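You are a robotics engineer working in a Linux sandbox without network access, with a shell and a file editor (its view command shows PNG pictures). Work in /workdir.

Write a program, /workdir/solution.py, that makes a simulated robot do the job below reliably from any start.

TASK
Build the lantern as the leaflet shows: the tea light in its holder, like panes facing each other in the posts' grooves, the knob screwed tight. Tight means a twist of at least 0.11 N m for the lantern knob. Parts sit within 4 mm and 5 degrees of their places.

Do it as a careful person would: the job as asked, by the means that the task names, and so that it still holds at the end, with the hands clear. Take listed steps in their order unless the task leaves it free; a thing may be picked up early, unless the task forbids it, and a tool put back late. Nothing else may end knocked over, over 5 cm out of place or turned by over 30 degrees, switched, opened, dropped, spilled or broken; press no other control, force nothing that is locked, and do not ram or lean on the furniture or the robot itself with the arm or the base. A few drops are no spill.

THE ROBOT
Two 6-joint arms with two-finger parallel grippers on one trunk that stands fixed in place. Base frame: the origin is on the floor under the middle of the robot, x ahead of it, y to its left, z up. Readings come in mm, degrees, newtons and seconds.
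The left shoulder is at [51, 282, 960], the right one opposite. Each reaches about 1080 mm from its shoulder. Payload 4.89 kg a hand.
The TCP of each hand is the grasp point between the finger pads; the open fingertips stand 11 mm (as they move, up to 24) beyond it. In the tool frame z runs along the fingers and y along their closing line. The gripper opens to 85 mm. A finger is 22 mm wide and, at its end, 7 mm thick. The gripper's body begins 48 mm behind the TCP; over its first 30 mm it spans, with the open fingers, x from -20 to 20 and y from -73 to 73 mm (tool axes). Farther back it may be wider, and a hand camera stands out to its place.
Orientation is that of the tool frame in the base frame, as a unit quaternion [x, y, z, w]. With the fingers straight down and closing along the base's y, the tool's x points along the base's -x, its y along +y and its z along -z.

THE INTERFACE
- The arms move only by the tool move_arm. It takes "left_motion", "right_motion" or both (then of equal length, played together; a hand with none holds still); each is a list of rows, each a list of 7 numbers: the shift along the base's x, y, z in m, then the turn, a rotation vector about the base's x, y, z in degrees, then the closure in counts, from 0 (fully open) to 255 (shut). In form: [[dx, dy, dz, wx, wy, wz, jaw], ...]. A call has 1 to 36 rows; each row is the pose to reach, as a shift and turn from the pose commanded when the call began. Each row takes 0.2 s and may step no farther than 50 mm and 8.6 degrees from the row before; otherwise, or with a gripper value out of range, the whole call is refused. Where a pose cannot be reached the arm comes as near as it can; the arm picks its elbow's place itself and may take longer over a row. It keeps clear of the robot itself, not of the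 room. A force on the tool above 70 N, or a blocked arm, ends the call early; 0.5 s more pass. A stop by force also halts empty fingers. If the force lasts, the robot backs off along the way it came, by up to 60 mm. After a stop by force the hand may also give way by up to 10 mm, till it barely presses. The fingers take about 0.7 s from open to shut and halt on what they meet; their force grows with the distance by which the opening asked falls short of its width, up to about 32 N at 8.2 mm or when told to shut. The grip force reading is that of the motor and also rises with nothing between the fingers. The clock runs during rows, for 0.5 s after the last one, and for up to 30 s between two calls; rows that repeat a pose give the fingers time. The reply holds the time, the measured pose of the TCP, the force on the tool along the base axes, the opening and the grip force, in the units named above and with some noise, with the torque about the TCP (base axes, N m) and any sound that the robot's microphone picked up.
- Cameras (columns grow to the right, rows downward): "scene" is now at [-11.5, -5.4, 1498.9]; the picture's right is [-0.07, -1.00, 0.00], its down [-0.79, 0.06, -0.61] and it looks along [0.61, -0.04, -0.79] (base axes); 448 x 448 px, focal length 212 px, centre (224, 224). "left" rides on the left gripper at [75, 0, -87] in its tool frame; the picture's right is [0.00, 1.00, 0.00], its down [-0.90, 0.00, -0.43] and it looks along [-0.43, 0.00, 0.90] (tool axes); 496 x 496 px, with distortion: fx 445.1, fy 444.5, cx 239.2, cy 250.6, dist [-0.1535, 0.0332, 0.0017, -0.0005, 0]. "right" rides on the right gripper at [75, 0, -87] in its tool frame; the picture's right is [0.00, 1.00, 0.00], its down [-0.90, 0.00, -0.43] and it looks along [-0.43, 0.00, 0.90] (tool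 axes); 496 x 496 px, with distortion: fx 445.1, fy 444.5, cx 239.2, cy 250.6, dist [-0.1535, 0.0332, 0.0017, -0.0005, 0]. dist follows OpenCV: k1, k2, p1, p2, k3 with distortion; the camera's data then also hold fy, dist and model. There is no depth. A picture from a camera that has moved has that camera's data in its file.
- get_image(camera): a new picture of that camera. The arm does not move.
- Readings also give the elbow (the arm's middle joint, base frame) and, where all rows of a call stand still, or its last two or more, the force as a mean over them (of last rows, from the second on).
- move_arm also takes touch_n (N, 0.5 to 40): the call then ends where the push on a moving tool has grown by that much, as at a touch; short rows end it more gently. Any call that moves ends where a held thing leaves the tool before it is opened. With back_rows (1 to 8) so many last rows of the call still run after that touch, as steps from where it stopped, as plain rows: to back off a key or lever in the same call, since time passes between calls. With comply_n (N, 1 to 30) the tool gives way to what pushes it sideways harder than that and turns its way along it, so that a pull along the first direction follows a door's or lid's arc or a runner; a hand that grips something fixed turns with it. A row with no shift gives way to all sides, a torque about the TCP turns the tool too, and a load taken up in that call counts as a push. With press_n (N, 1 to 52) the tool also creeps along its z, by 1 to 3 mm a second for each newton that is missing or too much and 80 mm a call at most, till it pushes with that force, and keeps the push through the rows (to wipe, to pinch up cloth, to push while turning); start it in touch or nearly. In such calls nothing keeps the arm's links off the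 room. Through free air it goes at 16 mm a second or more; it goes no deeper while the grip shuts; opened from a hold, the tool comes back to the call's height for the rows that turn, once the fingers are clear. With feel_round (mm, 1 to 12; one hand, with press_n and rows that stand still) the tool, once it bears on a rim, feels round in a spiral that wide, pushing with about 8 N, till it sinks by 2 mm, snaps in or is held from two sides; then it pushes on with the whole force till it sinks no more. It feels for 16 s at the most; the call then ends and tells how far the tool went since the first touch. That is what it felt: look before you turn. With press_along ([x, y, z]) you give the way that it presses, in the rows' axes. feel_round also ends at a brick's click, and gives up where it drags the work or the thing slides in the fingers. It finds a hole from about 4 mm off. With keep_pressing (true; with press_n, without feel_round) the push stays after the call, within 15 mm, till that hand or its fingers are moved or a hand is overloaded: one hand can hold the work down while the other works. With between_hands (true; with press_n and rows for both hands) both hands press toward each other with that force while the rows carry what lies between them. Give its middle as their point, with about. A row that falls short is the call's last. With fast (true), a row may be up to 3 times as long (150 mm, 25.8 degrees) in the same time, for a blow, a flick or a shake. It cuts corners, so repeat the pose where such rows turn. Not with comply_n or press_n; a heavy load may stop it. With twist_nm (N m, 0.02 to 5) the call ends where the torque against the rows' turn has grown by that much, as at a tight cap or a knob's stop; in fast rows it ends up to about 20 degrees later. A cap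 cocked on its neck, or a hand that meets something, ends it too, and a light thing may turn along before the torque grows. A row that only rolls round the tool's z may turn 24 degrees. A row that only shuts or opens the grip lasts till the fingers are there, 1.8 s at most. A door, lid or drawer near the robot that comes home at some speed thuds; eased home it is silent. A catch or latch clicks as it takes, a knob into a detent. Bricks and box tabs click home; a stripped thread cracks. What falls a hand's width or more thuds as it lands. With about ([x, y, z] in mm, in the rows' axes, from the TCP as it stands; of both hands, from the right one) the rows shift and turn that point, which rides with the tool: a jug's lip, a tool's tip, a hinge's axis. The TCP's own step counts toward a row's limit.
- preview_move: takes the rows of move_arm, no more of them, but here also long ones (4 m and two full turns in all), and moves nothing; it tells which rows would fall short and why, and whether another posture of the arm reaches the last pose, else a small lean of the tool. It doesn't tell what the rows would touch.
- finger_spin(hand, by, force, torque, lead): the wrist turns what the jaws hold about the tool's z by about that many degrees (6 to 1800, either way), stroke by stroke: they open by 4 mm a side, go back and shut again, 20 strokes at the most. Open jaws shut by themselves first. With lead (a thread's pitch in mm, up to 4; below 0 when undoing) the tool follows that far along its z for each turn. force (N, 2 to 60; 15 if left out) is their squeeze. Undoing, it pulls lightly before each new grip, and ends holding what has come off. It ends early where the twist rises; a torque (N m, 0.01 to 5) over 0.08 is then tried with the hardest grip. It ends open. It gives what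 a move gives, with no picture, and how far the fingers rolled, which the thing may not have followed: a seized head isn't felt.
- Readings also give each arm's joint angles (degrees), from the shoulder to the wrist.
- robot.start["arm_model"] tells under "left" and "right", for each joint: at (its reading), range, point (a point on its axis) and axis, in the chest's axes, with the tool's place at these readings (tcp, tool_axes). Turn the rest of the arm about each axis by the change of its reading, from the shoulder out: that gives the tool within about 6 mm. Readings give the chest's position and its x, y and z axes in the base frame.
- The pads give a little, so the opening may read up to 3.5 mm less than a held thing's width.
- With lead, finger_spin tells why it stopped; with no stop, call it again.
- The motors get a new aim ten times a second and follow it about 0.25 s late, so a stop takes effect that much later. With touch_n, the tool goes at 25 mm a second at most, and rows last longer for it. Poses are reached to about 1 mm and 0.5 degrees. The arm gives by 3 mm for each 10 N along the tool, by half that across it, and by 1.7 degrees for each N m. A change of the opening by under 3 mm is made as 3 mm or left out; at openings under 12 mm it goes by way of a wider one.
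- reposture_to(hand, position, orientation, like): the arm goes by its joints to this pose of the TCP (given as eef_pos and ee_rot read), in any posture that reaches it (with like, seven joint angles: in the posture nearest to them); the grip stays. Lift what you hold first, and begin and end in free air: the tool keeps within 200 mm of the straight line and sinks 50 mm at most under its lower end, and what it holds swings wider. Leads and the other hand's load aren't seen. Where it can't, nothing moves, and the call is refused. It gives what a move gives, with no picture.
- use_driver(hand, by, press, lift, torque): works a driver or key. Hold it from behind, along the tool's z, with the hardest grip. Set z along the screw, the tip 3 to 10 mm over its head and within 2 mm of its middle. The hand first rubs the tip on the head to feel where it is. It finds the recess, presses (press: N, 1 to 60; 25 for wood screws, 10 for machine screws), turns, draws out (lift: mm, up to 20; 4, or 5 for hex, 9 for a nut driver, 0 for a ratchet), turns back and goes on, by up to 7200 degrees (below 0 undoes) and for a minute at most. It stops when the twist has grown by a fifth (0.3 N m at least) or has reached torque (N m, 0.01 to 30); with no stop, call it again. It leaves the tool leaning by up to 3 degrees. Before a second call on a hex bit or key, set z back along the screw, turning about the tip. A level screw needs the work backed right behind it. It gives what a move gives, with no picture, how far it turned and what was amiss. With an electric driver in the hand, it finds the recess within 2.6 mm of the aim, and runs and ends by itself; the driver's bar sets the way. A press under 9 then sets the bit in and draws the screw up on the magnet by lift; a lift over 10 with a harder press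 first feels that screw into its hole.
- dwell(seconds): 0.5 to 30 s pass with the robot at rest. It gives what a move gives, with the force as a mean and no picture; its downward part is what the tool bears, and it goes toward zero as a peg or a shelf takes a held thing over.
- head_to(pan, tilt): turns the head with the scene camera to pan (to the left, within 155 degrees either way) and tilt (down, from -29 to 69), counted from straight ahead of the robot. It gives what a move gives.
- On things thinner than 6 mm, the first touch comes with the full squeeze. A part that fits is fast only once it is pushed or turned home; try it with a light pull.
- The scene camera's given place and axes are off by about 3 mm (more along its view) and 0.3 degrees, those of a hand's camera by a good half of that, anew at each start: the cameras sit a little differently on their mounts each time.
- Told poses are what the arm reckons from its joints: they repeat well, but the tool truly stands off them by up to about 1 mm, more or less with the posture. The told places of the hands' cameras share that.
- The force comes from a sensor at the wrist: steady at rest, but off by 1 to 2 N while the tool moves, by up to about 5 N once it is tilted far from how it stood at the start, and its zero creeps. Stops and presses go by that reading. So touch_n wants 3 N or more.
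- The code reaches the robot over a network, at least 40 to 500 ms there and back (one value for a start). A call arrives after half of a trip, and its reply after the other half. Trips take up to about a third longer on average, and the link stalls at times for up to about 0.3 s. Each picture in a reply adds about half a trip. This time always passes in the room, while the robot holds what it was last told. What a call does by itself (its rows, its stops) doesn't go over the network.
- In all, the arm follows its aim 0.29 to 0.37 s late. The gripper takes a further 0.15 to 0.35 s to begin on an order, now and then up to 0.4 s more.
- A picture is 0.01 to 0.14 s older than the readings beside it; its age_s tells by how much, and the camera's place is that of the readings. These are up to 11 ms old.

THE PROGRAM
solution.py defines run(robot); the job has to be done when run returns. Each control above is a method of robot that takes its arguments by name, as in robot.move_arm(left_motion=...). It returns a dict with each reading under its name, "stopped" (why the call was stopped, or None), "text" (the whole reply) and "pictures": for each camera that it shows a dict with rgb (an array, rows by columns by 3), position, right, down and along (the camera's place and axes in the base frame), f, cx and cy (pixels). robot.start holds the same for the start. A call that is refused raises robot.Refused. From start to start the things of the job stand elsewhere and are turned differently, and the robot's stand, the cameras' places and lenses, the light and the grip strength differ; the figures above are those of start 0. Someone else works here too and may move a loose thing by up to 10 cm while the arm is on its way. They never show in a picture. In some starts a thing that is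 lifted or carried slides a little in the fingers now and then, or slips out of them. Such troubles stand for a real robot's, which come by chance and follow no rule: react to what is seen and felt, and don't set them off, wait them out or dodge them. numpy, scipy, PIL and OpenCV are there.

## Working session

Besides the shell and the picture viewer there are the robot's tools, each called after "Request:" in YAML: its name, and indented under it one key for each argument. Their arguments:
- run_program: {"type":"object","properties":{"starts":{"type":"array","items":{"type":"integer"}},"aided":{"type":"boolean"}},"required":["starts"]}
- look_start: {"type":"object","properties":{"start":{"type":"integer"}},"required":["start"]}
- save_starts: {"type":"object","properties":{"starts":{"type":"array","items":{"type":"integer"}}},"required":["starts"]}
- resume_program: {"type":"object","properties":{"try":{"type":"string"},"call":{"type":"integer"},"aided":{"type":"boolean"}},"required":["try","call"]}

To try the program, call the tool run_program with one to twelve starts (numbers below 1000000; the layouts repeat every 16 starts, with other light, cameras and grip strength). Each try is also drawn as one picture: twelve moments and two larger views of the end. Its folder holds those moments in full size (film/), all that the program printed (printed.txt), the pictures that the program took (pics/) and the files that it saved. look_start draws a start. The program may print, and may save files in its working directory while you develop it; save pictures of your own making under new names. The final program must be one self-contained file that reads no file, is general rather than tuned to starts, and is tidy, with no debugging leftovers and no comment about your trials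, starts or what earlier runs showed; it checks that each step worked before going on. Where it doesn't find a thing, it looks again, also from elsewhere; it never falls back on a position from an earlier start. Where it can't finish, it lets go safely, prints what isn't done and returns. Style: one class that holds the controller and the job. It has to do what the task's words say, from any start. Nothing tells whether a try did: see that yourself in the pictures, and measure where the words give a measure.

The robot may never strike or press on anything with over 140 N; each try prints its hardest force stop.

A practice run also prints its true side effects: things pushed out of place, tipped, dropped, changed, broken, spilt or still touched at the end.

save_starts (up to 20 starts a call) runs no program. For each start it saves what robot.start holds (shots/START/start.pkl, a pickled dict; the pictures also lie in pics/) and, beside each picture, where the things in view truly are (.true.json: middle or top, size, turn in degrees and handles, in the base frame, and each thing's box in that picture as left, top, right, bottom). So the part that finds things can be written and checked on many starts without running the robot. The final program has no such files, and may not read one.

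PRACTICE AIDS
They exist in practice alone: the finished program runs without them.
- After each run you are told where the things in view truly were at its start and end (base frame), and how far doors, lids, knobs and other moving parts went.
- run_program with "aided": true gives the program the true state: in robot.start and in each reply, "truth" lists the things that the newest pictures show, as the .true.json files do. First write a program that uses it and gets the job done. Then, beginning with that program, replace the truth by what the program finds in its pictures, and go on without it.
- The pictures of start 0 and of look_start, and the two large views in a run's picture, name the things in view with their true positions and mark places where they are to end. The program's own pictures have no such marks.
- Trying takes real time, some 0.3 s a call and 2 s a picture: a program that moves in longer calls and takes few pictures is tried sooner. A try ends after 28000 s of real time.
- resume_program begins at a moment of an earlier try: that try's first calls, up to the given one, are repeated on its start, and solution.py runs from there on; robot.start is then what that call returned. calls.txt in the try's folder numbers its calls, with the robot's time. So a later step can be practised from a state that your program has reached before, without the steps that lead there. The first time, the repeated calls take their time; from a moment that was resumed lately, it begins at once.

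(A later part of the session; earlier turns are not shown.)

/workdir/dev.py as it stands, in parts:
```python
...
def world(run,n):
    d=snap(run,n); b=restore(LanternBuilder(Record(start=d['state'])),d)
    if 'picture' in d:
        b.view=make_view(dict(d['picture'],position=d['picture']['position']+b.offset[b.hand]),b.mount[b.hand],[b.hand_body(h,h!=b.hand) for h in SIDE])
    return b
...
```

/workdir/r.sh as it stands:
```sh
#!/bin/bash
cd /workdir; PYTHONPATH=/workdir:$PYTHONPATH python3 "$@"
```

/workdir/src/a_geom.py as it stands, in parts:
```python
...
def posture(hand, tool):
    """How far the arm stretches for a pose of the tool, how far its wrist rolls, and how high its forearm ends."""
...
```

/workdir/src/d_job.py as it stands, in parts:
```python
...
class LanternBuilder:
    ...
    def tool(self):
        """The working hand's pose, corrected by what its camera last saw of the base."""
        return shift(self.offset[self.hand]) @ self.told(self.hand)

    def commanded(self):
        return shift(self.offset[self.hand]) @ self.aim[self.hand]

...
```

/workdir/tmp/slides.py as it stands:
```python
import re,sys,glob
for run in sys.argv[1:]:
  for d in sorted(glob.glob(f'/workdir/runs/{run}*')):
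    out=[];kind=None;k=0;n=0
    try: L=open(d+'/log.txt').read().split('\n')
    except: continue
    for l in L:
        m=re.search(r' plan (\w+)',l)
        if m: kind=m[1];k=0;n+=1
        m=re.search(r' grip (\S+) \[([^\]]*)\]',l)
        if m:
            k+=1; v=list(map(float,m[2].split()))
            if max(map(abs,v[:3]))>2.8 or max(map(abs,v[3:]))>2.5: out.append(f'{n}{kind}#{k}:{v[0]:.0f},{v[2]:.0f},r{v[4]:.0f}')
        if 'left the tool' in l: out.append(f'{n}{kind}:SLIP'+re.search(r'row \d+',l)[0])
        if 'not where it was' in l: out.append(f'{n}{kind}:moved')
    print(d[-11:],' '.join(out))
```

Request:
run_program:
  starts: [76,77,78,79,80,81,82,83,84,85,86,88]

```text
start 76: the program ran to its end; ended at 965 s after 467 calls; force stops 0; side effects: none; picture: runs/017_start76/film.png
truly, at the start (base frame, mm): tea light holder middle [665.0, -235.0, 776.0], turned -90.0 degrees; battery tea light middle [745.0, -235.0, 790.0], turned -90.0 degrees; lantern post middle [655.0, 55.0, 836.0], turned 0.0 degrees; lantern post middle [655.0, 110.0, 836.0], turned -90.0 degrees; lantern post middle [655.0, 165.0, 836.0], turned 180.0 degrees; lantern post middle [655.0, 220.0, 836.0], turned -90.0 degrees; berry pane middle [766.0, 235.0, 821.0], turned -90.0 degrees; blue flower pane middle [766.0, 100.0, 821.0], turned -90.0 degrees; berry pane middle [826.0, 100.0, 821.0], turned -90.0 degrees; blue flower pane middle [826.0, 235.0, 821.0], turned -90.0 degrees; lantern top frame middle [657.0, -355.0, 777.0], turned -90.0 degrees; lantern roof middle [825.0, -355.0, 803.0], turned -90.0 degrees; lantern knob middle [922.0, -235.0, 774.0], turned -112.0 degrees; lantern base middle [730.0, -100.0, 783.0], turned -90.0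 degrees
truly, at the end (base frame, mm): lantern post middle [680.0, -151.0, 842.0], turned 0.0 degrees; lantern post middle [780.0, -50.0, 842.0], turned 180.0 degrees; lantern post middle [680.0, -50.0, 842.0], turned -90.0 degrees; berry pane middle [731.0, -50.0, 845.0], turned 0.0 degrees; blue flower pane middle [680.0, -100.0, 845.0], turned -90.0 degrees; lantern top frame middle [730.0, -101.0, 908.0], turned -90.0 degrees; lantern roof middle [730.0, -101.0, 943.0], turned -91.0 degrees; lantern knob middle [730.0, -101.0, 981.0], turned -97.0 degrees
truly, parts that move: drying box door turns from 0 (shut) to 110 (open) degrees: 0 at the start, 0 to 0 on the way, 0 at the end; drying box knob turns from -35 (shut) to 35 (open) degrees: -35 at the start, -35 to -35 on the way, -35 at the end
The lantern is built.

start 77: the program ran to its end; ended at 1142 s after 483 calls; force stops 0; side effects: none; picture: runs/017_start77/film.png
truly, at the start (base frame, mm): tea light holder middle [715.0, -135.0, 776.0], turned -90.0 degrees; battery tea light middle [863.0, 111.0, 790.0], turned -88.0 degrees; lantern post middle [705.0, 155.0, 836.0], turned 0.0 degrees; lantern post middle [705.0, 210.0, 836.0], turned -90.0 degrees; lantern post middle [705.0, 265.0, 836.0], turned -180.0 degrees; lantern post middle [705.0, 320.0, 836.0], turned -90.0 degrees; berry pane middle [816.0, 335.0, 821.0], turned -90.0 degrees; blue flower pane middle [816.0, 200.0, 821.0], turned -90.0 degrees; berry pane middle [876.0, 200.0, 821.0], turned -90.0 degrees; blue flower pane middle [876.0, 335.0, 821.0], turned -90.0 degrees; lantern top frame middle [707.0, -255.0, 777.0], turned -90.0 degrees; lantern roof middle [961.0, -244.0, 802.0], turned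 75.0 degrees; lantern knob middle [926.0, -65.0, 783.0], turned 3.0 degrees; lantern base middle [780.0, 0.0, 783.0], turned -90.0 degrees; lantern work board middle [785.0, 0.0, 775.0], turned -90.0 degrees
truly, at the end (base frame, mm): lantern post middle [729.0, -49.0, 842.0], turned -2.0 degrees; lantern post middle [831.0, 49.0, 842.0], turned 178.0 degrees; lantern post middle [731.0, 51.0, 842.0], turned -91.0 degrees; berry pane middle [780.0, 50.0, 845.0], turned 179.0 degrees; blue flower pane middle [730.0, 1.0, 845.0], turned -91.0 degrees; lantern top frame middle [780.0, 0.0, 908.0], turned -1.0 degrees; lantern roof middle [780.0, 0.0, 943.0], turned 88.0 degrees; lantern knob middle [780.0, 0.0, 981.0], turned 1.0 degrees
truly, parts that move: drying box door turns from 0 (shut) to 110 (open) degrees: 0 at the start, 0 to 0 on the way, 0 at the end
Starting on the holder again: the holder is not where it was.
The lantern is built.

start 78: the program ran to its end; ended at 1041 s after 466 calls; force stops 0; side effects: none; picture: runs/017_start78/film.png
truly, at the start (base frame, mm): tea light holder middle [599.0, -43.0, 776.0], turned -93.0 degrees; battery tea light middle [745.0, -235.0, 790.0], turned -90.0 degrees; lantern post middle [655.0, 55.0, 836.0], turned 0.0 degrees; lantern post middle [655.0, 110.0, 836.0], turned -90.0 degrees; lantern post middle [655.0, 165.0, 836.0], turned 180.0 degrees; lantern post middle [655.0, 220.0, 836.0], turned -90.0 degrees; berry pane middle [766.0, 235.0, 821.0], turned -90.0 degrees; blue flower pane middle [766.0, 100.0, 821.0], turned -90.0 degrees; berry pane middle [826.0, 100.0, 821.0], turned -90.0 degrees; blue flower pane middle [826.0, 235.0, 821.0], turned -90.0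 degrees; lantern top frame middle [657.0, -355.0, 777.0], turned -90.0 degrees; lantern roof middle [965.0, -340.0, 794.0], turned 50.0 degrees; lantern knob middle [858.0, -125.0, 783.0], turned -79.0 degrees; lantern base middle [730.0, -100.0, 783.0], turned -90.0 degrees; lantern work board middle [735.0, -100.0, 775.0], turned -90.0 degrees
truly, at the end (base frame, mm): lantern post middle [679.0, -150.0, 843.0], turned -1.0 degrees; lantern post middle [780.0, -50.0, 842.0], turned 179.0 degrees; lantern post middle [680.0, -50.0, 842.0], turned -91.0 degrees; berry pane middle [730.0, -50.0, 845.0], turned 0.0 degrees; blue flower pane middle [680.0, -99.0, 845.0], turned -90.0 degrees; lantern top frame middle [730.0, -100.0, 909.0], turned -91.0 degrees; lantern roof middle [730.0, -100.0, 943.0], turned 89.0 degrees; lantern knob middle [730.0, -100.0, 981.0], turned 145.0 degrees
truly, parts that move: drying box door turns from 0 (shut) to 110 (open) degrees: 0 at the start, 0 to 0 on the way, 0 at the end; drying box knob turns from -35 (shut) to 35 (open) degrees: -35 at the start, -35 to -35 on the way, -35 at the end
The lantern is built.

start 79: the program ran to its end; ended at 948 s after 467 calls; force stops 0; side effects: none; picture: runs/017_start79/film.png
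truly, at the start (base frame, mm): tea light holder middle [618.0, -19.0, 776.0], turned 30.0 degrees; battery tea light middle [745.0, -235.0, 790.0], turned -90.0 degrees; lantern post middle [655.0, 55.0, 836.0], turned 0.0 degrees; lantern post middle [655.0, 110.0, 836.0], turned -90.0 degrees; lantern post middle [655.0, 165.0, 836.0], turned 180.0 degrees; lantern post middle [655.0, 220.0, 836.0], turned -90.0 degrees; berry pane middle [766.0, 235.0, 821.0], turned -90.0 degrees; blue flower pane middle [766.0, 100.0, 821.0], turned -90.0 degrees; berry pane middle [826.0, 100.0, 821.0], turned -90.0 degrees; blue flower pane middle [826.0, 235.0, 821.0], turned -90.0 degrees; lantern top frame middle [657.0, -355.0, 777.0], turned -90.0 degrees; lantern roof middle [895.0, -292.0, 803.0], turned -76.0 degrees; lantern knob middle [879.0, -125.0, 783.0], turned 75.0 degrees; lantern base middle [730.0, -100.0, 783.0], turned -90.0 degrees; lantern work board middle [735.0, -100.0, 775.0], turned -90.0 degrees
truly, at the end (base frame, mm): lantern post middle [679.0, -149.0, 842.0], turned -1.0 degrees; lantern post middle [781.0, -51.0, 842.0], turned 178.0 degrees; lantern post middle [681.0, -49.0, 842.0], turned -92.0 degrees; berry pane middle [731.0, -50.0, 845.0], turned -1.0 degrees; blue flower pane middle [680.0, -99.0, 845.0], turned -91.0 degrees; lantern top frame middle [730.0, -100.0, 908.0], turned -91.0 degrees; lantern roof middle [730.0, -100.0, 943.0], turned -90.0 degrees; lantern knob middle [730.0, -100.0, 981.0], turned 29.0 degrees
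truly, parts that move: drying box door turns from 0 (shut) to 110 (open) degrees: 0 at the start, 0 to 0 on the way, 0 at the end; drying box knob turns from -35 (shut) to 35 (open) degrees: -35 at the start, -35 to -35 on the way, -35 at the end
The lantern is built.

start 80: the program ran to its end; ended at 1071 s after 481 calls; force stops 0; side effects: none; picture: runs/017_start80/film.png
truly, at the start (base frame, mm): tea light holder middle [766.0, 12.0, 776.0], turned -65.0 degrees; battery tea light middle [745.0, -235.0, 790.0], turned -90.0 degrees; lantern post middle [655.0, 55.0, 836.0], turned 0.0 degrees; lantern post middle [655.0, 110.0, 836.0], turned -90.0 degrees; lantern post middle [655.0, 165.0, 836.0], turned 180.0 degrees; lantern post middle [655.0, 220.0, 836.0], turned -90.0 degrees; berry pane middle [766.0, 235.0, 821.0], turned -90.0 degrees; blue flower pane middle [766.0, 100.0, 821.0], turned -90.0 degrees; berry pane middle [826.0, 100.0, 821.0], turned -90.0 degrees; blue flower pane middle [826.0, 235.0, 821.0], turned -90.0 degrees; lantern top frame middle [657.0, -355.0, 777.0], turned -90.0 degrees; lantern roof middle [906.0, -303.0, 802.0], turned -30.0 degrees; lantern knob middle [851.0, -164.0, 783.0], turned -115.0 degrees; lantern base middle [730.0, -100.0, 783.0], turned -90.0 degrees; 34 mm flat brush middle [778.0, 602.0, 774.0], turned -155.0 degrees; lantern work board middle [735.0, -100.0, 775.0], turned -90.0 degrees
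truly, at the end (base frame, mm): lantern post middle [679.0, -149.0, 842.0], turned -2.0 degrees; lantern post middle [781.0, -51.0, 842.0], turned 178.0 degrees; lantern post middle [681.0, -49.0, 842.0], turned -92.0 degrees; berry pane middle [731.0, -50.0, 845.0], turned -1.0 degrees; blue flower pane middle [680.0, -99.0, 845.0], turned -91.0 degrees; lantern top frame middle [730.0, -100.0, 908.0], turned -92.0 degrees; lantern roof middle [730.0, -100.0, 943.0], turned -2.0 degrees; lantern knob middle [730.0, -100.0, 981.0], turned 137.0 degrees
truly, parts that move: drying box door turns from 0 (shut) to 110 (open) degrees: 0 at the start, 0 to 0 on the way, 0 at the end; drying box knob turns from -35 (shut) to 35 (open) degrees: -35 at the start, -35 to -35 on the way, -35 at the end
Starting on the light again: the light is not where it was.
The lantern is built.

start 81: the program ran to its end; ended at 1585 s after 770 calls; force stops 0; side effects: none; picture: runs/017_start81/film.png
truly, at the start (base frame, mm): tea light holder middle [765.0, -335.0, 776.0], turned -90.0 degrees; battery tea light middle [845.0, -335.0, 790.0], turned -90.0 degrees; lantern post middle [755.0, -45.0, 836.0], turned 0.0 degrees; lantern post middle [755.0, 10.0, 836.0], turned -90.0 degrees; lantern post middle [755.0, 65.0, 836.0], turned 180.0 degrees; lantern post middle [755.0, 120.0, 836.0], turned -90.0 degrees; berry pane middle [866.0, 135.0, 821.0], turned -90.0 degrees; blue flower pane middle [866.0, 0.0, 821.0], turned -90.0 degrees; berry pane middle [926.0, 0.0, 821.0], turned -90.0 degrees; blue flower pane middle [926.0, 135.0, 821.0], turned -90.0 degrees; lantern top frame middle [757.0, -455.0, 777.0], turned -90.0 degrees;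 lantern roof middle [925.0, -455.0, 803.0], turned -90.0 degrees; lantern knob middle [975.0, -349.0, 783.0], turned -122.0 degrees; lantern base middle [830.0, -200.0, 783.0], turned -90.0 degrees; lantern work board middle [835.0, -200.0, 775.0], turned -90.0 degrees
truly, at the end (base frame, mm): lantern post middle [779.0, -249.0, 843.0], turned -2.0 degrees; lantern post middle [781.0, -150.0, 842.0], turned -92.0 degrees; lantern post middle [879.0, -251.0, 842.0], turned 88.0 degrees; lantern post middle [881.0, -151.0, 842.0], turned 178.0 degrees; berry pane middle [831.0, -150.0, 845.0], turned -1.0 degrees; berry pane middle [829.0, -250.0, 845.0], turned 179.0 degrees; blue flower pane middle [780.0, -199.0, 845.0], turned -91.0 degrees; lantern top frame middle [830.0, -200.0, 908.0], turned -91.0 degrees; lantern roof middle [830.0, -201.0, 943.0], turned -92.0 degrees; lantern knob middle [830.0, -201.0, 981.0], turned -125.0 degrees
truly, parts that move: drying box door turns from 0 (shut) to 110 (open) degrees: 0 at the start, 0 to 0 on the way, 0 at the end; drying box knob turns from -35 (shut) to 35 (open) degrees: -35 at the start, -35 to -35 on the way, -35 at the end
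Starting on the red pane again: the red pane would not go in.
Starting on the red pane again: the red pane would not go in.
Starting on the roof again: a part slipped out of the fingers.
Starting on the knob again: a part slipped out of the fingers.
The lantern is built.

start 82: the program ran to its end; ended at 1076 s after 497 calls; force stops 0; side effects: none; picture: runs/017_start82/film.png
truly, at the start (base frame, mm): tea light holder middle [715.0, -235.0, 776.0], turned -90.0 degrees; battery tea light middle [795.0, -235.0, 790.0], turned -90.0 degrees; lantern post middle [705.0, 55.0, 836.0], turned 0.0 degrees; lantern post middle [705.0, 110.0, 836.0], turned -90.0 degrees; lantern post middle [705.0, 165.0, 836.0], turned 180.0 degrees; lantern post middle [705.0, 220.0, 836.0], turned -90.0 degrees; berry pane middle [816.0, 235.0, 821.0], turned -90.0 degrees; blue flower pane middle [816.0, 100.0, 821.0], turned -90.0 degrees; berry pane middle [876.0, 100.0, 821.0], turned -90.0 degrees; blue flower pane middle [876.0, 235.0, 821.0], turned -90.0 degrees; lantern top frame middle [707.0, -355.0, 777.0], turned -90.0 degrees; lantern roof middle [875.0, -355.0, 803.0], turned -90.0 degrees; lantern knob middle [924.0, -196.0, 783.0], turned 143.0 degrees; lantern base middle [780.0, -100.0, 783.0], turned -90.0 degrees; lantern work board middle [785.0, -100.0, 775.0], turned -90.0 degrees
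truly, at the end (base frame, mm): lantern post middle [730.0, -150.0, 842.0], turned -1.0 degrees; lantern post middle [830.0, -51.0, 842.0], turned 179.0 degrees; lantern post middle [730.0, -50.0, 842.0], turned -91.0 degrees; berry pane middle [781.0, -50.0, 845.0], turned 0.0 degrees; blue flower pane middle [730.0, -100.0, 845.0], turned -90.0 degrees; lantern top frame middle [780.0, -101.0, 908.0], turned -91.0 degrees; lantern roof middle [780.0, -101.0, 943.0], turned -91.0 degrees; lantern knob middle [780.0, -101.0, 981.0], turned 141.0 degrees
truly, parts that move: drying box door turns from 0 (shut) to 110 (open) degrees: 0 at the start, 0 to 0 on the way, 0 at the end; drying box knob turns from -35 (shut) to 35 (open) degrees: -35 at the start, -35 to -35 on the way, -35 at the end
Starting on the post again: a part slipped out of the fingers.
The lantern is built.

start 83: the program ran to its end; ended at 1063 s after 514 calls; force stops 0; side effects: none; picture: runs/017_start83/film.png
truly, at the start (base frame, mm): tea light holder middle [715.0, -40.0, 776.0], turned 136.0 degrees; battery tea light middle [745.0, -285.0, 790.0], turned -90.0 degrees; lantern post middle [655.0, 5.0, 836.0], turned 0.0 degrees; lantern post middle [655.0, 60.0, 836.0], turned -90.0 degrees; lantern post middle [655.0, 115.0, 836.0], turned 180.0 degrees; lantern post middle [655.0, 170.0, 836.0], turned -90.0 degrees; berry pane middle [766.0, 185.0, 821.0], turned -90.0 degrees; blue flower pane middle [766.0, 50.0, 821.0], turned -90.0 degrees; berry pane middle [826.0, 50.0, 821.0], turned -90.0 degrees; blue flower pane middle [826.0, 185.0, 821.0], turned -90.0 degrees; lantern top frame middle [657.0, -405.0, 777.0], turned -90.0 degrees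; lantern roof middle [934.0, -410.0, 799.0], turned 46.0 degrees; lantern knob middle [837.0, -128.0, 783.0], turned -146.0 degrees; lantern base middle [730.0, -150.0, 783.0], turned -90.0 degrees; lantern work board middle [735.0, -150.0, 775.0], turned -90.0 degrees; 34 mm flat brush middle [778.0, 552.0, 774.0], turned -155.0 degrees
truly, at the end (base frame, mm): lantern post middle [680.0, -200.0, 842.0], turned -1.0 degrees; lantern post middle [781.0, -101.0, 842.0], turned 179.0 degrees; lantern post middle [780.0, -201.0, 842.0], turned 89.0 degrees; lantern post middle [681.0, -99.0, 842.0], turned -90.0 degrees; berry pane middle [730.0, -100.0, 845.0], turned 0.0 degrees; blue flower pane middle [680.0, -150.0, 845.0], turned -91.0 degrees; lantern top frame middle [730.0, -150.0, 908.0], turned -91.0 degrees; lantern roof middle [730.0, -150.0, 943.0], turned 88.0 degrees; lantern knob middle [730.0, -150.0, 981.0], turned 130.0 degrees
truly, parts that move: drying box door turns from 0 (shut) to 110 (open) degrees: 0 at the start, 0 to 0 on the way, 0 at the end; drying box knob turns from -35 (shut) to 35 (open) degrees: -35 at the start, -35 to -35 on the way, -35 at the end
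Starting on the knob again: a part slipped out of the fingers.
The lantern is built.

start 84: the program ran to its end; ended at 988 s after 479 calls; force stops 0; side effects: none; picture: runs/017_start84/film.png
truly, at the start (base frame, mm): tea light holder middle [615.0, -135.0, 776.0], turned -90.0 degrees; battery tea light middle [544.0, 86.0, 790.0], turned -80.0 degrees; lantern post middle [605.0, 155.0, 836.0], turned 0.0 degrees; lantern post middle [605.0, 210.0, 836.0], turned -90.0 degrees; lantern post middle [605.0, 265.0, 836.0], turned -180.0 degrees; lantern post middle [605.0, 320.0, 836.0], turned -90.0 degrees; berry pane middle [716.0, 335.0, 821.0], turned -90.0 degrees; blue flower pane middle [716.0, 200.0, 821.0], turned -90.0 degrees; berry pane middle [776.0, 200.0, 821.0], turned -90.0 degrees; blue flower pane middle [776.0, 335.0, 821.0], turned -90.0 degrees; lantern top frame middle [607.0, -255.0, 777.0], turned -90.0 degrees; lantern roof middle [850.0, -321.0, 803.0], turned 83.0 degrees; lantern knob middle [886.0, -145.0, 774.0], turned -61.0 degrees; lantern base middle [680.0, 0.0, 783.0], turned -90.0 degrees; lantern work board middle [685.0, 0.0, 775.0], turned -90.0 degrees; 34 mm flat brush middle [728.0, 702.0, 774.0], turned -155.0 degrees
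truly, at the end (base frame, mm): lantern post middle [629.0, -49.0, 842.0], turned -1.0 degrees; lantern post middle [631.0, 51.0, 842.0], turned -91.0 degrees; blue flower pane middle [630.0, 1.0, 845.0], turned -90.0 degrees; lantern top frame middle [680.0, 0.0, 908.0], turned -91.0 degrees; lantern roof middle [680.0, 0.0, 943.0], turned 88.0 degrees; lantern knob middle [680.0, 0.0, 981.0], turned -48.0 degrees
truly, parts that move: drying box door turns from 0 (shut) to 110 (open) degrees: 0 at the start, 0 to 0 on the way, 0 at the end; drying box knob turns from -35 (shut) to 35 (open) degrees: -35 at the start, -35 to -35 on the way, -35 at the end
Starting on the knob again: the knob is not where it was.
The lantern is built.

start 85: the program ran to its end; ended at 938 s after 475 calls; force stops 0; side effects: none; picture: runs/017_start85/film.png
truly, at the start (base frame, mm): tea light holder middle [615.0, -235.0, 776.0], turned -90.0 degrees; battery tea light middle [565.0, 7.0, 790.0], turned -55.0 degrees; lantern post middle [605.0, 55.0, 836.0], turned 0.0 degrees; lantern post middle [605.0, 110.0, 836.0], turned -90.0 degrees; lantern post middle [605.0, 165.0, 836.0], turned 180.0 degrees; lantern post middle [605.0, 220.0, 836.0], turned -90.0 degrees; berry pane middle [716.0, 235.0, 821.0], turned -90.0 degrees; blue flower pane middle [716.0, 100.0, 821.0], turned -90.0 degrees; berry pane middle [776.0, 100.0, 821.0], turned -90.0 degrees; blue flower pane middle [776.0, 235.0, 821.0], turned -90.0 degrees; lantern top frame middle [607.0, -355.0, 777.0], turned -90.0 degrees; lantern roof middle [775.0, -355.0, 803.0], turned -90.0 degrees; lantern knob middle [861.0, -236.0, 774.0], turned 108.0 degrees; lantern base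 middle [680.0, -100.0, 783.0], turned -90.0 degrees; lantern work board middle [685.0, -100.0, 775.0], turned -90.0 degrees
truly, at the end (base frame, mm): lantern post middle [629.0, -150.0, 842.0], turned 0.0 degrees; lantern post middle [730.0, -50.0, 842.0], turned 178.0 degrees; lantern post middle [630.0, -49.0, 842.0], turned -91.0 degrees; berry pane middle [630.0, -99.0, 845.0], turned -91.0 degrees; blue flower pane middle [679.0, -150.0, 845.0], turned 180.0 degrees; blue flower pane middle [680.0, -50.0, 845.0], turned 0.0 degrees; lantern top frame middle [680.0, -100.0, 908.0], turned -91.0 degrees; lantern roof middle [680.0, -100.0, 943.0], turned -92.0 degrees; lantern knob middle [680.0, -100.0, 981.0], turned 120.0 degrees
truly, parts that move: drying box door turns from 0 (shut) to 110 (open) degrees: 0 at the start, 0 to 0 on the way, 0 at the end; drying box knob turns from -35 (shut) to 35 (open) degrees: -35 at the start, -35 to -35 on the way, -35 at the end
The lantern is built.

start 86: the program ran to its end; ended at 1141 s after 472 calls; force stops 0; side effects: none; picture: runs/017_start86/film.png
truly, at the start (base frame, mm): tea light holder middle [715.0, -235.0, 776.0], turned -90.0 degrees; battery tea light middle [795.0, -235.0, 790.0], turned -90.0 degrees; lantern post middle [705.0, 55.0, 836.0], turned 0.0 degrees; lantern post middle [705.0, 110.0, 836.0], turned -90.0 degrees; lantern post middle [705.0, 165.0, 836.0], turned 180.0 degrees; lantern post middle [705.0, 220.0, 836.0], turned -90.0 degrees; berry pane middle [816.0, 235.0, 821.0], turned -90.0 degrees; blue flower pane middle [816.0, 100.0, 821.0], turned -90.0 degrees; berry pane middle [876.0, 100.0, 821.0], turned -90.0 degrees; blue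 flower pane middle [876.0, 235.0, 821.0], turned -90.0 degrees; lantern top frame middle [707.0, -355.0, 777.0], turned -90.0 degrees; lantern roof middle [958.0, -422.0, 802.0], turned 98.0 degrees; lantern knob middle [976.0, -246.0, 774.0], turned -112.0 degrees; lantern base middle [780.0, -100.0, 783.0], turned -90.0 degrees; lantern work board middle [785.0, -100.0, 775.0], turned -90.0 degrees
truly, at the end (base frame, mm): lantern post middle [730.0, -150.0, 842.0], turned -1.0 degrees; lantern post middle [831.0, -51.0, 842.0], turned 179.0 degrees; lantern post middle [730.0, -50.0, 842.0], turned -90.0 degrees; berry pane middle [780.0, -50.0, 845.0], turned 0.0 degrees; blue flower pane middle [730.0, -100.0, 845.0], turned -90.0 degrees; lantern top frame middle [780.0, -100.0, 908.0], turned -90.0 degrees; lantern roof middle [780.0, -101.0, 943.0], turned 89.0 degrees; lantern knob middle [780.0, -101.0, 981.0], turned -97.0 degrees
truly, parts that move: drying box door turns from 0 (shut) to 110 (open) degrees: 0 at the start, 0 to 0 on the way, 0 at the end; drying box knob turns from -35 (shut) to 35 (open) degrees: -35 at the start, -35 to -35 on the way, -35 at the end
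The lantern is built.

start 88: the program ran to its end; ended at 740 s after 417 calls; force stops 0; side effects: none; picture: runs/017_start88/film.png
truly, at the start (base frame, mm): tea light holder middle [696.0, -102.0, 776.0], turned 121.0 degrees; battery tea light middle [845.0, -285.0, 790.0], turned -90.0 degrees; lantern post middle [755.0, 5.0, 836.0], turned 0.0 degrees; lantern post middle [755.0, 60.0, 836.0], turned -90.0 degrees; lantern post middle [755.0, 115.0, 836.0], turned 180.0 degrees; lantern post middle [755.0, 170.0, 836.0], turned -90.0 degrees; berry pane middle [866.0, 185.0, 821.0], turned -90.0 degrees; blue flower pane middle [866.0, 50.0, 821.0], turned -90.0 degrees; berry pane middle [926.0, 50.0, 821.0], turned -90.0 degrees; blue flower pane middle [926.0, 185.0, 821.0], turned -90.0 degrees; lantern top frame middle [757.0, -405.0, 777.0], turned -90.0 degrees; lantern roof middle [990.0, -401.0, 803.0], turned -78.0 degrees; lantern knob middle [932.0, -77.0, 783.0], turned -180.0 degrees; lantern base middle [830.0, -150.0, 783.0], turned -90.0 degrees
truly, at the end (base frame, mm): battery tea light middle [826.0, -151.0, 823.0], turned -92.0 degrees; lantern post middle [774.0, -198.0, 853.0], turned -2.0 degrees; lantern post middle [880.0, -100.0, 844.0], turned 178.0 degrees; lantern post middle [877.0, -201.0, 849.0], turned 88.0 degrees; lantern post middle [777.0, -98.0, 848.0], turned -92.0 degrees; berry pane middle [896.0, 204.0, 828.0], turned -90.0 degrees; blue flower pane middle [879.0, -150.0, 849.0], turned -92.0 degrees; berry pane middle [927.0, 50.0, 821.0], turned -90.0 degrees; blue flower pane middle [928.0, 185.0, 821.0], turned -90.0 degrees; lantern top frame middle [757.0, -405.0, 777.0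], turned -90.0 degrees; lantern roof middle [990.0, -401.0, 803.0], turned -78.0 degrees; lantern knob middle [696.0, -102.0, 783.0], turned -179.0 degrees
truly, parts that move: drying box door turns from 0 (shut) to 110 (open) degrees: 0 at the start, 0 to 0 on the way, 0 at the end
Starting on the post again: a part slipped out of the fingers.
Starting on the red pane again: the red pane is not well in the fingers.
Stopped, as the red pane is lost. Not done: the panes, the top frame, the roof, the knob, tightening the knob.
```

```bash
cd /workdir; python3 tmp/slides.py 017; sed -n '/set_light/,$p' runs/017_start88/log.txt | grep -v "sight\|mark take\| gap " | cut -c1-175 | sed 's/^\[[0-9]*\] //' | tail -62
```

```text
017_start76 
017_start77 1holder:moved
017_start78 11frame#1:0,6,r-0
017_start79 
017_start80 2light:moved 8blue#3:-0,6,r0 9red#1:1,8,r-0
017_start81 8red#3:2,2,r-3 15roof:SLIProw 5 17knob:SLIProw 5 18knob#1:3,-5,r-1
017_start82 3post:SLIProw 13 9red#1:3,4,r-1 9red#4:3,7,r0 13roof#1:-0,5,r1
017_start83 3knob:SLIProw 5
017_start84 13knob:moved
017_start85 
017_start86 12roof#1:1,1,r-6
017_start88 5post#1:1,13,r-0 6post:SLIProw 14 8post#1:1,7,r-1
c146 v57 grip 0.95 [-0.26 -0.68 -0.09  0.16  0.14 -0.16] off [ 0.19 -0.03 -0.07] at [-0.08  0.89 46.12  0.03  0.13  0.42]
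c149 v59 grip 0.94 [-0.4   0.21  0.38 -0.24  0.07 -0.01] off [-0.05 -0.28  0.04] at [-0.28 -0.08 29.94 -0.09  0.06  0.46]
c152 v59 tap from [-0.15  0.45 22.34] to [-0.11  0.55 -0.05] [0.0, 0.2, 0.6]
c154 v61 grip 0.95 [ 0.05 -0.46 -0.38 -0.03  0.09 -0.16] off [0.04 0.13 0.1 ] at [ 0.35 -0.25  0.4  -0.13  0.09  0.16]
c158 v63 placed post 0.94 [ 0.36 -0.35  0.88 -0.18  0.28  0.02]
c158 v63 plan post right 17 [755.25 111.35 891.95 179.8    8.01 -90.51] [ 879.94 -201.17  774.87    0.13    0.06   89.95]
c172 v68 grip 0.94 [ 1.34 -0.7  12.76 -0.02 -0.42 -0.2 ] off [-0.12  0.23  0.13] at [-0.65 -1.75 33.32 -0.69 -0.14  0.49]
c175 v70 grip 0.94 [ 0.04 -0.21 -0.07 -0.01 -0.11 -0.05] off [0.04 0.22 0.04] at [-0.35 -0.52 30.28 -0.22 -0.26  0.55]
c182 v70 tap from [ 0.15 -0.23 22.59] to [ 0.35 -0.23  0.59] [0.4, 0.4, 0.6]
c184 v72 grip 0.95 [ 0.43  0.19 -0.15 -0.04  0.01 -0.01] off [ 0.27 -0.06  0.02] at [-0.01 -0.14  0.71 -0.33 -0.3   0.57]
c188 v74 placed post 0.92 [ 0.11  0.01  0.9  -0.19 -0.13  0.85]
c188 v74 plan post left 12 [ 755.17  169.    892.12  179.68    0.46 -178.94] [ 780.02 -101.08  774.99   -0.13   -0.06  -90.05]
   !! 201 stopped in row 14 (left hand): the held thing left the tool; the commanded pose is now the measured one ['heard: thud']
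c201 v77 MISHAP RuntimeError: a part slipped out of the fingers 0.0 [773.8, -96.8, 944.9]
c201 v77 == mark mishap201 real 1108
c210 v81 FOUND post [751.   -85.07 768.93  -0.04  -0.13 -88.26] moved [-28.18  19.96  -7.13]
c210 v81 placed post 0.85 [-15.99 -29.02  -6.11   0.09  -0.08   1.79]
c210 v81 plan post right 1 [ 751.07  -84.8   892.13 -179.87   -0.04 -178.26] [ 780.02 -101.08  774.99   -0.13   -0.06  -90.05]
c225 v86 grip 0.97 [ 1.06 -0.45 -0.89 -0.25 -0.39  0.01] off [ 0.15 -0.08  0.11] at [-0.22 -0.66 46.77  0.06  0.19 -0.19]
c228 v88 grip 0.97 [ 0.02  0.31 -0.08 -0.04 -0.05  0.12] off [-0.17 -0.44 -0.14] at [ 0.53 -0.15 29.41 -0.   -0.34 -0.3 ]
c232 v88 tap from [ 0.01  0.05 21.61] to [-0.19  0.05  0.81] [-0.1, 0.1, 0.9]
c234 v90 grip 0.94 [-0.01 -0.51 -0.16  0.08 -0.04  0.05] off [-0.09  0.45 -0.03] at [ 0.18 -0.19  0.95  0.04 -0.31 -0.35]
c238 v92 placed post 0.89 [-0.   -0.58  1.05 -0.07  0.04  0.09]
c238 v92 plan post right 1 [ 755.1     3.72  892.13 -179.86    0.01 -179.49] [ 779.94 -201.08  775.09   -0.06    0.13   -0.05]
c252 v97 grip 0.98 [ 0.8  -0.56  7.41 -0.4  -0.59 -0.12] off [-0.19 -0.21  0.13] at [ 0.43 -0.5  38.26  0.34 -0.49  0.28]
c255 v99 grip 0.95 [ 0.03 -0.15  0.08  0.1   0.05 -0.05] off [ 0.23  0.14 -0.43] at [ 0.43 -0.29 29.38 -0.1   0.14  0.34]
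c261 v99 tap from [ 0.19  0.34 22.08] to [0.19 0.24 0.48] [-0.4, 0.2, 0.7]
c263 v101 grip 0.96 [-0.19  0.02  0.34  0.03  0.17  0.09] off [-0.23  0.12 -0.07] at [-0.23  0.31  0.07 -0.13  0.31  0.25]
c267 v103 placed post 0.95 [ 0.05  0.36  0.71  0.03 -0.09  0.94]
c267 v103 == mark set_posts real 1345
c267 v103 plan blue pane right 40 [867.59  43.61 867.2  176.23  16.31 -90.76] [ 879.66 -150.81  792.93    0.      0.     90.16]
c282 v108 grip 0.98 [ 0.87 -0.21 -0.5   0.09  0.15 -0.06] off [-0.55  0.31  0.37] at [ -0.56  -0.04 145.58   0.02   0.13  -0.43]
c285 v110 grip 0.96 [ 0.27  0.04 -0.74 -0.18 -0.28 -0.03] off [-0.1   0.08  0.05] at [ -0.5   -0.12 129.67   0.03  -0.15  -0.38]
c290 v110 tap from [ -0.26   0.4  121.37] to [-0.16  0.    1.17] [-0.6, -0.3, 0.0]
c292 v112 grip 0.85 [-0.1  -0.35  1.03  0.27  0.08 -0.01] off [ 0.1  -0.07 -0.23] at [ 0.18 -0.71 -0.02 -0.07 -0.07 -0.42]
c296 v114 placed blue pane 0.81 [ 0.03 -0.78 -0.05 -0.2  -0.02 -0.3 ]
c296 v114 plan red pane left 60 [ 867.74  179.56  863.66 -174.93   40.     93.17] [ 830.04 -201.02  792.93    0.      0.    179.91]
c313 v119 grip 0.91 [ 2.63 -0.46 -1.23 -0.18 -2.16 -0.67] off [-0.33 -0.18 -0.37] at [  2.89  -2.28 144.07   0.3    2.4    0.74]
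c316 v121 grip 0.93 [ 0.51  0.42  0.62  0.05 -0.05  0.05] off [-0.12 -0.1  -0.08] at [  5.39  -5.02 129.18  -0.15   0.13   0.09]
c321 v121 tap from [ -4.19   4.02 120.98] to [ -4.67   4.02 116.99] [1.3, 0.0, 1.7]
c323 v123 grip 0.92 [-0.03 -0.11 -0.64  0.   -0.19 -0.03] off [ 0.1  -0.06  0.13] at [  4.64  -3.82 117.6   -0.13   0.21   0.11]
c329 v123 tap from [ -3.95   3.42 120.49] to [ -4.64   3.62 117.4 ] [1.8, 0.1, 1.7]
c331 v125 grip 0.91 [-0.29  0.1  -0.1   0.01  0.26 -0.04] off [0.02 0.05 0.01] at [  4.87  -3.72 117.72  -0.11  -0.05   0.14]
c337 v125 tap from [ -3.39   3.72 120.7 ] to [ -3.97   4.32 117.92] [1.8, 0.4, 1.8]
c339 v127 grip 0.91 [ 0.25 -0.59  0.4  -0.02 -0.03 -0.  ] off [-0.02  0.17  0.11] at [  3.91  -3.92 117.56  -0.12  -0.03   0.15]
c345 v127 tap from [ -3.12   3.   120.87] to [ -3.4    3.5  116.98] [1.7, 0.2, 1.7]
c347 v129 grip 0.9 [-0.21  0.01 -0.44 -0.05  0.2   0.34] off [ 0.13 -0.03 -0.1 ] at [  3.7   -3.93 117.39   0.21  -0.34  -0.53]
c353 v129 tap from [ -4.02   2.75 121.06] to [ -4.27   2.79 117.54] [1.4, 0.4, 1.6]
c355 v131 grip 0.94 [ 0.13  0.05  0.08 -0.16 -0.11  0.08] off [-0.07  0.06 -0.09] at [  4.22  -3.16 117.28  -0.32   0.14  -0.12]
c361 v131 tap from [ -3.31   1.66 120.78] to [ -4.11   2.06 117.38] [1.1, 0.0, 2.1]
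c363 v133 grip 0.93 [ 0.08 -0.01  0.18 -0.02 -0.07 -0.  ] off [ 0.04 -0.03  0.11] at [  3.92  -2.04 117.28  -0.34   0.21  -0.11]
c372 v133 tap from [ -2.22   3.57 120.89] to [-2.36  2.07  9.21] [1.7, -0.9, 1.1]
c374 v135 grip 0.96 [ 0.05  0.01  0.59  0.22 -0.11  0.07] off [-0.2   0.07 -0.09] at [ 2.08 -1.98  8.6   0.44  0.17  0.2 ]
   !! 379 None ['heard: thud']
c383 v135 tap from [ -2.74   5.43 120.52] to [-3.91  6.85  2.19] [0.1, 3.7, 1.6]
c385 v137 grip 0.89 [-1.03 -0.11  0.26 -0.11  2.28  0.65] off [ 0.09 -0.    0.12] at [ 6.46 -7.64  3.3  -1.21 -2.84 -0.77]
c392 v137 tap from [ -0.21   1.6  121.78] to [ 0.34  2.4  99.27] [3.2, 0.3, 3.3]
c394 v139 grip None [-0. -0. -0. -0.  0.  0.] off [-0.14  0.48 -0.09] at [-0.2  -2.88 99.18  0.67  0.36  0.11]
c394 v139 MISHAP RuntimeError: the red pane is not well in the fingers 2.9 [835.4, -196.5, 988.8]
c394 v139 == mark mishap394 real 2087
c400 v141 grip None [-0. -0. -0. -0.  0.  0.] off [ 0.04 -0.03  0.07] at [-1.4   0.19 49.49 -0.13  0.09  0.06]
c417 v146 == mark end real 2290
```

```bash
cd /workdir && grep -A9 "plan red" runs/017_start81/log.txt | grep -v "sight\|mark take\| gap " | cut -c1-175 | sed 's/^\[[0-9]*\] //' | head -24; grep -c tap runs/017_*/log.txt | tr '\n' ' '; cat > tmp/q1.py <<'E'
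from dev import *
for run,ns in (('017_start88',(119,121,123,133)),):
    for n in ns:
        b=world(run,n); print(n,b.hand,posture(b.hand,b.tool()),posture(b.hand,b.commanded()).stretch,b.state[b.hand+'_joint angles'])
b=world('017_start81',141); print([ (n,round(posture(world('017_start81',n).hand,world('017_start81',n).tool()).stretch)) for n in range(100,125)])
E
./r.sh tmp/q1.py; cat reach.py | head -30
```

```text
c251 v96 plan red pane left 50 [ 867.41  128.77  864.79 -175.7    32.11   92.24] [ 829.82 -149.95  792.53    0.      0.    179.89]
c268 v101 grip 0.92 [ 0.14 -0.23  0.03 -0.15 -0.47 -0.31] off [-0.13 -0.26  0.1 ] at [  1.6   -0.6  146.65  -0.06   0.05   0.12]
c271 v103 grip 0.91 [-0.12  0.2   0.14 -0.12 -0.23 -0.16] off [-0.09  0.03  0.04] at [  1.76  -0.97 130.74  -0.22  -0.19   0.25]
c275 v103 tap from [ -0.42   0.17 121.7 ] to [  0.3   -0.17 118.26] [1.1, -1.5, 1.8]
c277 v105 grip 0.87 [ 2.02 -0.25  2.29  0.23 -3.28  0.33] off [ 0.05  0.19 -0.13] at [ -5.06   0.26 114.68  -0.29   2.94  -0.62]
c285 v105 tap from [  0.38   0.04 121.04] to [-0.22  0.14  0.14] [0.5, -1.7, 2.1]
--
c323 v120 plan red pane left 56 [927.4   11.77 863.41 178.38  40.19  89.27] [865.     1.81 768.5    0.     0.    89.96]
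c337 v125 grip 0.88 [ 0.65  0.56 -1.28  0.12 -0.21 -0.1 ] off [ 0.01 -0.18 -0.33] at [ 1.56 -0.28 49.9  -0.1   0.    0.05]
c340 v127 grip 0.86 [ 0.26  0.31 -0.05 -0.14 -0.13 -0.06] off [-0.13 -0.25 -0.01] at [ 0.45 -0.08 33.79 -0.17  0.13  0.18]
c342 v127 tap from [ 0.28  0.35 25.99] to [-0.25  0.66 17.96] [-1.0, -1.0, -1.4]
c344 v129 grip 0.86 [-0.77 -0.29  0.2  -0.08 -0.19  0.08] off [ 0.01  0.1  -0.19] at [-0.24  0.36 18.13 -0.21  0.18  0.14]
c347 v129 tap from [ 0.33  0.19 26.11] to [ 0.73  0.39 17.81] [-0.9, -0.9, -0.7]
--
c439 v161 plan red pane left 55 [ 924.52   10.59  863.51 -179.43   39.78   91.55] [865.     1.81 768.5    0.     0.    89.96]
c454 v166 grip 0.86 [ 0.69  0.71 -0.44  0.07 -0.26 -0.29] off [ 0.05  0.18 -0.09] at [ 0.82 -0.38 49.43  0.37  0.02  0.35]
c457 v168 grip 0.87 [-0.1   0.22 -0.27 -0.13 -0.03 -0.07] off [ 0.13 -0.    0.04] at [ 0.01 -0.52 33.74  0.33  0.02  0.05]
c461 v168 tap from [-0.18 -0.39 25.84] to [ 0.15 -1.01 16.69] [-1.5, -1.8, -1.5]
c463 v170 grip 0.85 [-0.7  -0.25  0.27 -0.03 -0.24  0.13] off [-0.15  0.01 -0.25] at [-2.09  0.09 16.71  0.14  0.04 -0.01]
c467 v170 tap from [-0.43  0.11 26.71] to [-0.23 -0.09 17.81] [-1.2, -1.6, -0.4]
--
c551 v200 plan red pane left 55 [923.21  11.   863.47 178.97  39.94  90.22] [865.     1.81 768.5    0.     0.    89.96]
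c566 v205 grip 0.87 [ 0.4   0.81 -0.76 -0.14 -0.34 -0.26] off [-0.05  0.31 -0.2 ] at [ 0.53 -0.47 49.84  0.42  0.03  0.37]
c569 v207 grip 0.86 [ 0.23 -0.01  0.16 -0.14 -0.03 -0.11] off [ 0.09 -0.03  0.19] at [-0.27  0.38 33.87  0.39  0.06  0.55]
runs/017_start76/log.txt:13 runs/017_start77/log.txt:13 runs/017_start78/log.txt:13 runs/017_start79/log.txt:13 runs/017_start80/log.txt:13 runs/017_start81/log.txt:42 runs/017_start82/log.txt:14 runs/017_start83/log.txt:14 runs/017_start84/log.txt:13 runs/017_start85/log.txt:13 runs/017_start86/log.txt:13 runs/017_start88/log.txt:17 119 left namespace(stretch=np.float64(803.9243075096762), roll=np.float64(-29.291517831677687), height=np.float64(1162.8452105232664)) 805.1115021665684 [36.3, 65.4, 0.0, 20.9, 120.6, 112.5, 29.3]
121 left namespace(stretch=np.float64(805.7809990308114), roll=np.float64(-28.994314747842996), height=np.float64(1157.41048097231)) 805.1706956380037 [35.9, 66.4, 0.0, 19.7, 118.4, 111.1, 29.0]
123 left namespace(stretch=np.float64(804.422981671469), roll=np.float64(-29.043804951932245), height=np.float64(1145.5675589227046)) 804.422981671469 [35.9, 66.8, 0.0, 20.6, 119.6, 111.1, 29.0]
133 left namespace(stretch=np.float64(804.8192825909014), roll=np.float64(-29.03577778907333), height=np.float64(1144.1773030772656)) 804.8192825909014 [36.0, 67.1, 0.0, 20.1, 119.7, 111.1, 29.1]
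[(100, 475), (101, 799), (102, 475), (103, 796), (104, 475), (105, 795), (106, 475), (107, 781), (108, 475), (109, 789), (110, 797), (111, 786), (112, 777), (113, 455), (114, 804), (115, 454), (116, 803), (117, 454), (118, 777), (119, 454), (120, 785), (121, 804), (122, 800), (123, 795), (124, 468)]
from tools import *
from lib import rz,ry,DOWN
import itertools
def ik(h,p,R):
    s=1 if h=='right' else -1
    W=np.array(p)-242*R[:,2]-np.array([60,-420*s,960])
    d=np.hypot(*W[:2]); psi=np.arctan2(W[1],W[0])-s*np.arcsin(134/d)
    f=np.array([np.cos(psi),np.sin(psi),0]); n=np.array([-f[1],f[0],0])
    a=np.cross(R[:,2],n); a/=np.linalg.norm(a)
    V=W-100*a
    r=np.hypot(V@f,V[2])
    q6=np.degrees(np.arctan2(np.cross(-a,R[:,0])@R[:,2],-a@R[:,0]))
    return r,q6
print(ik('right',[525.5,-194.9,1055.5],DOWN),ik('left',[580.7,251.8,1092.9],DOWN))
for bx,by in [(730,-100),(780,-100),(780,0),(830,-150),(830,-200),(680,0),(730,-150)]:
    print('BASE',bx,by)
    for (dx,dy,col) in [(36,200,'b'),(96,200,'r'),(36,335,'r'),(96,335,'b')]:
        out=[]
        for (sx,sy) in [(-50,0),(50,0),(0,50),(0,-50)]:
            best={}
            for h in ('left','right'):
              for lean in (0,15,25,35,45):
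                for y0 in (90,-90):
                  for y1 in ((90,-90) if sx else (0,180)):
                    R0=rz(y0)@ry(-lean)@DOWN; R1=rz(y1)@ry(-lean)@DOWN
                    r=max(ik(h,[bx+dx,by+dy,z],R0)[0] for z in (880,920))
                    r=max(r,ik(h,[bx+sx,by+sy,1030],R1)[0])
                    if r<808 and h not in best: best[h]=lean
            out.append(' '.join(f'{k[0]}{v}' for k,v in best.items()).ljust(8))
        print('  pane',col,dx,dy,' | '.join(out))
```

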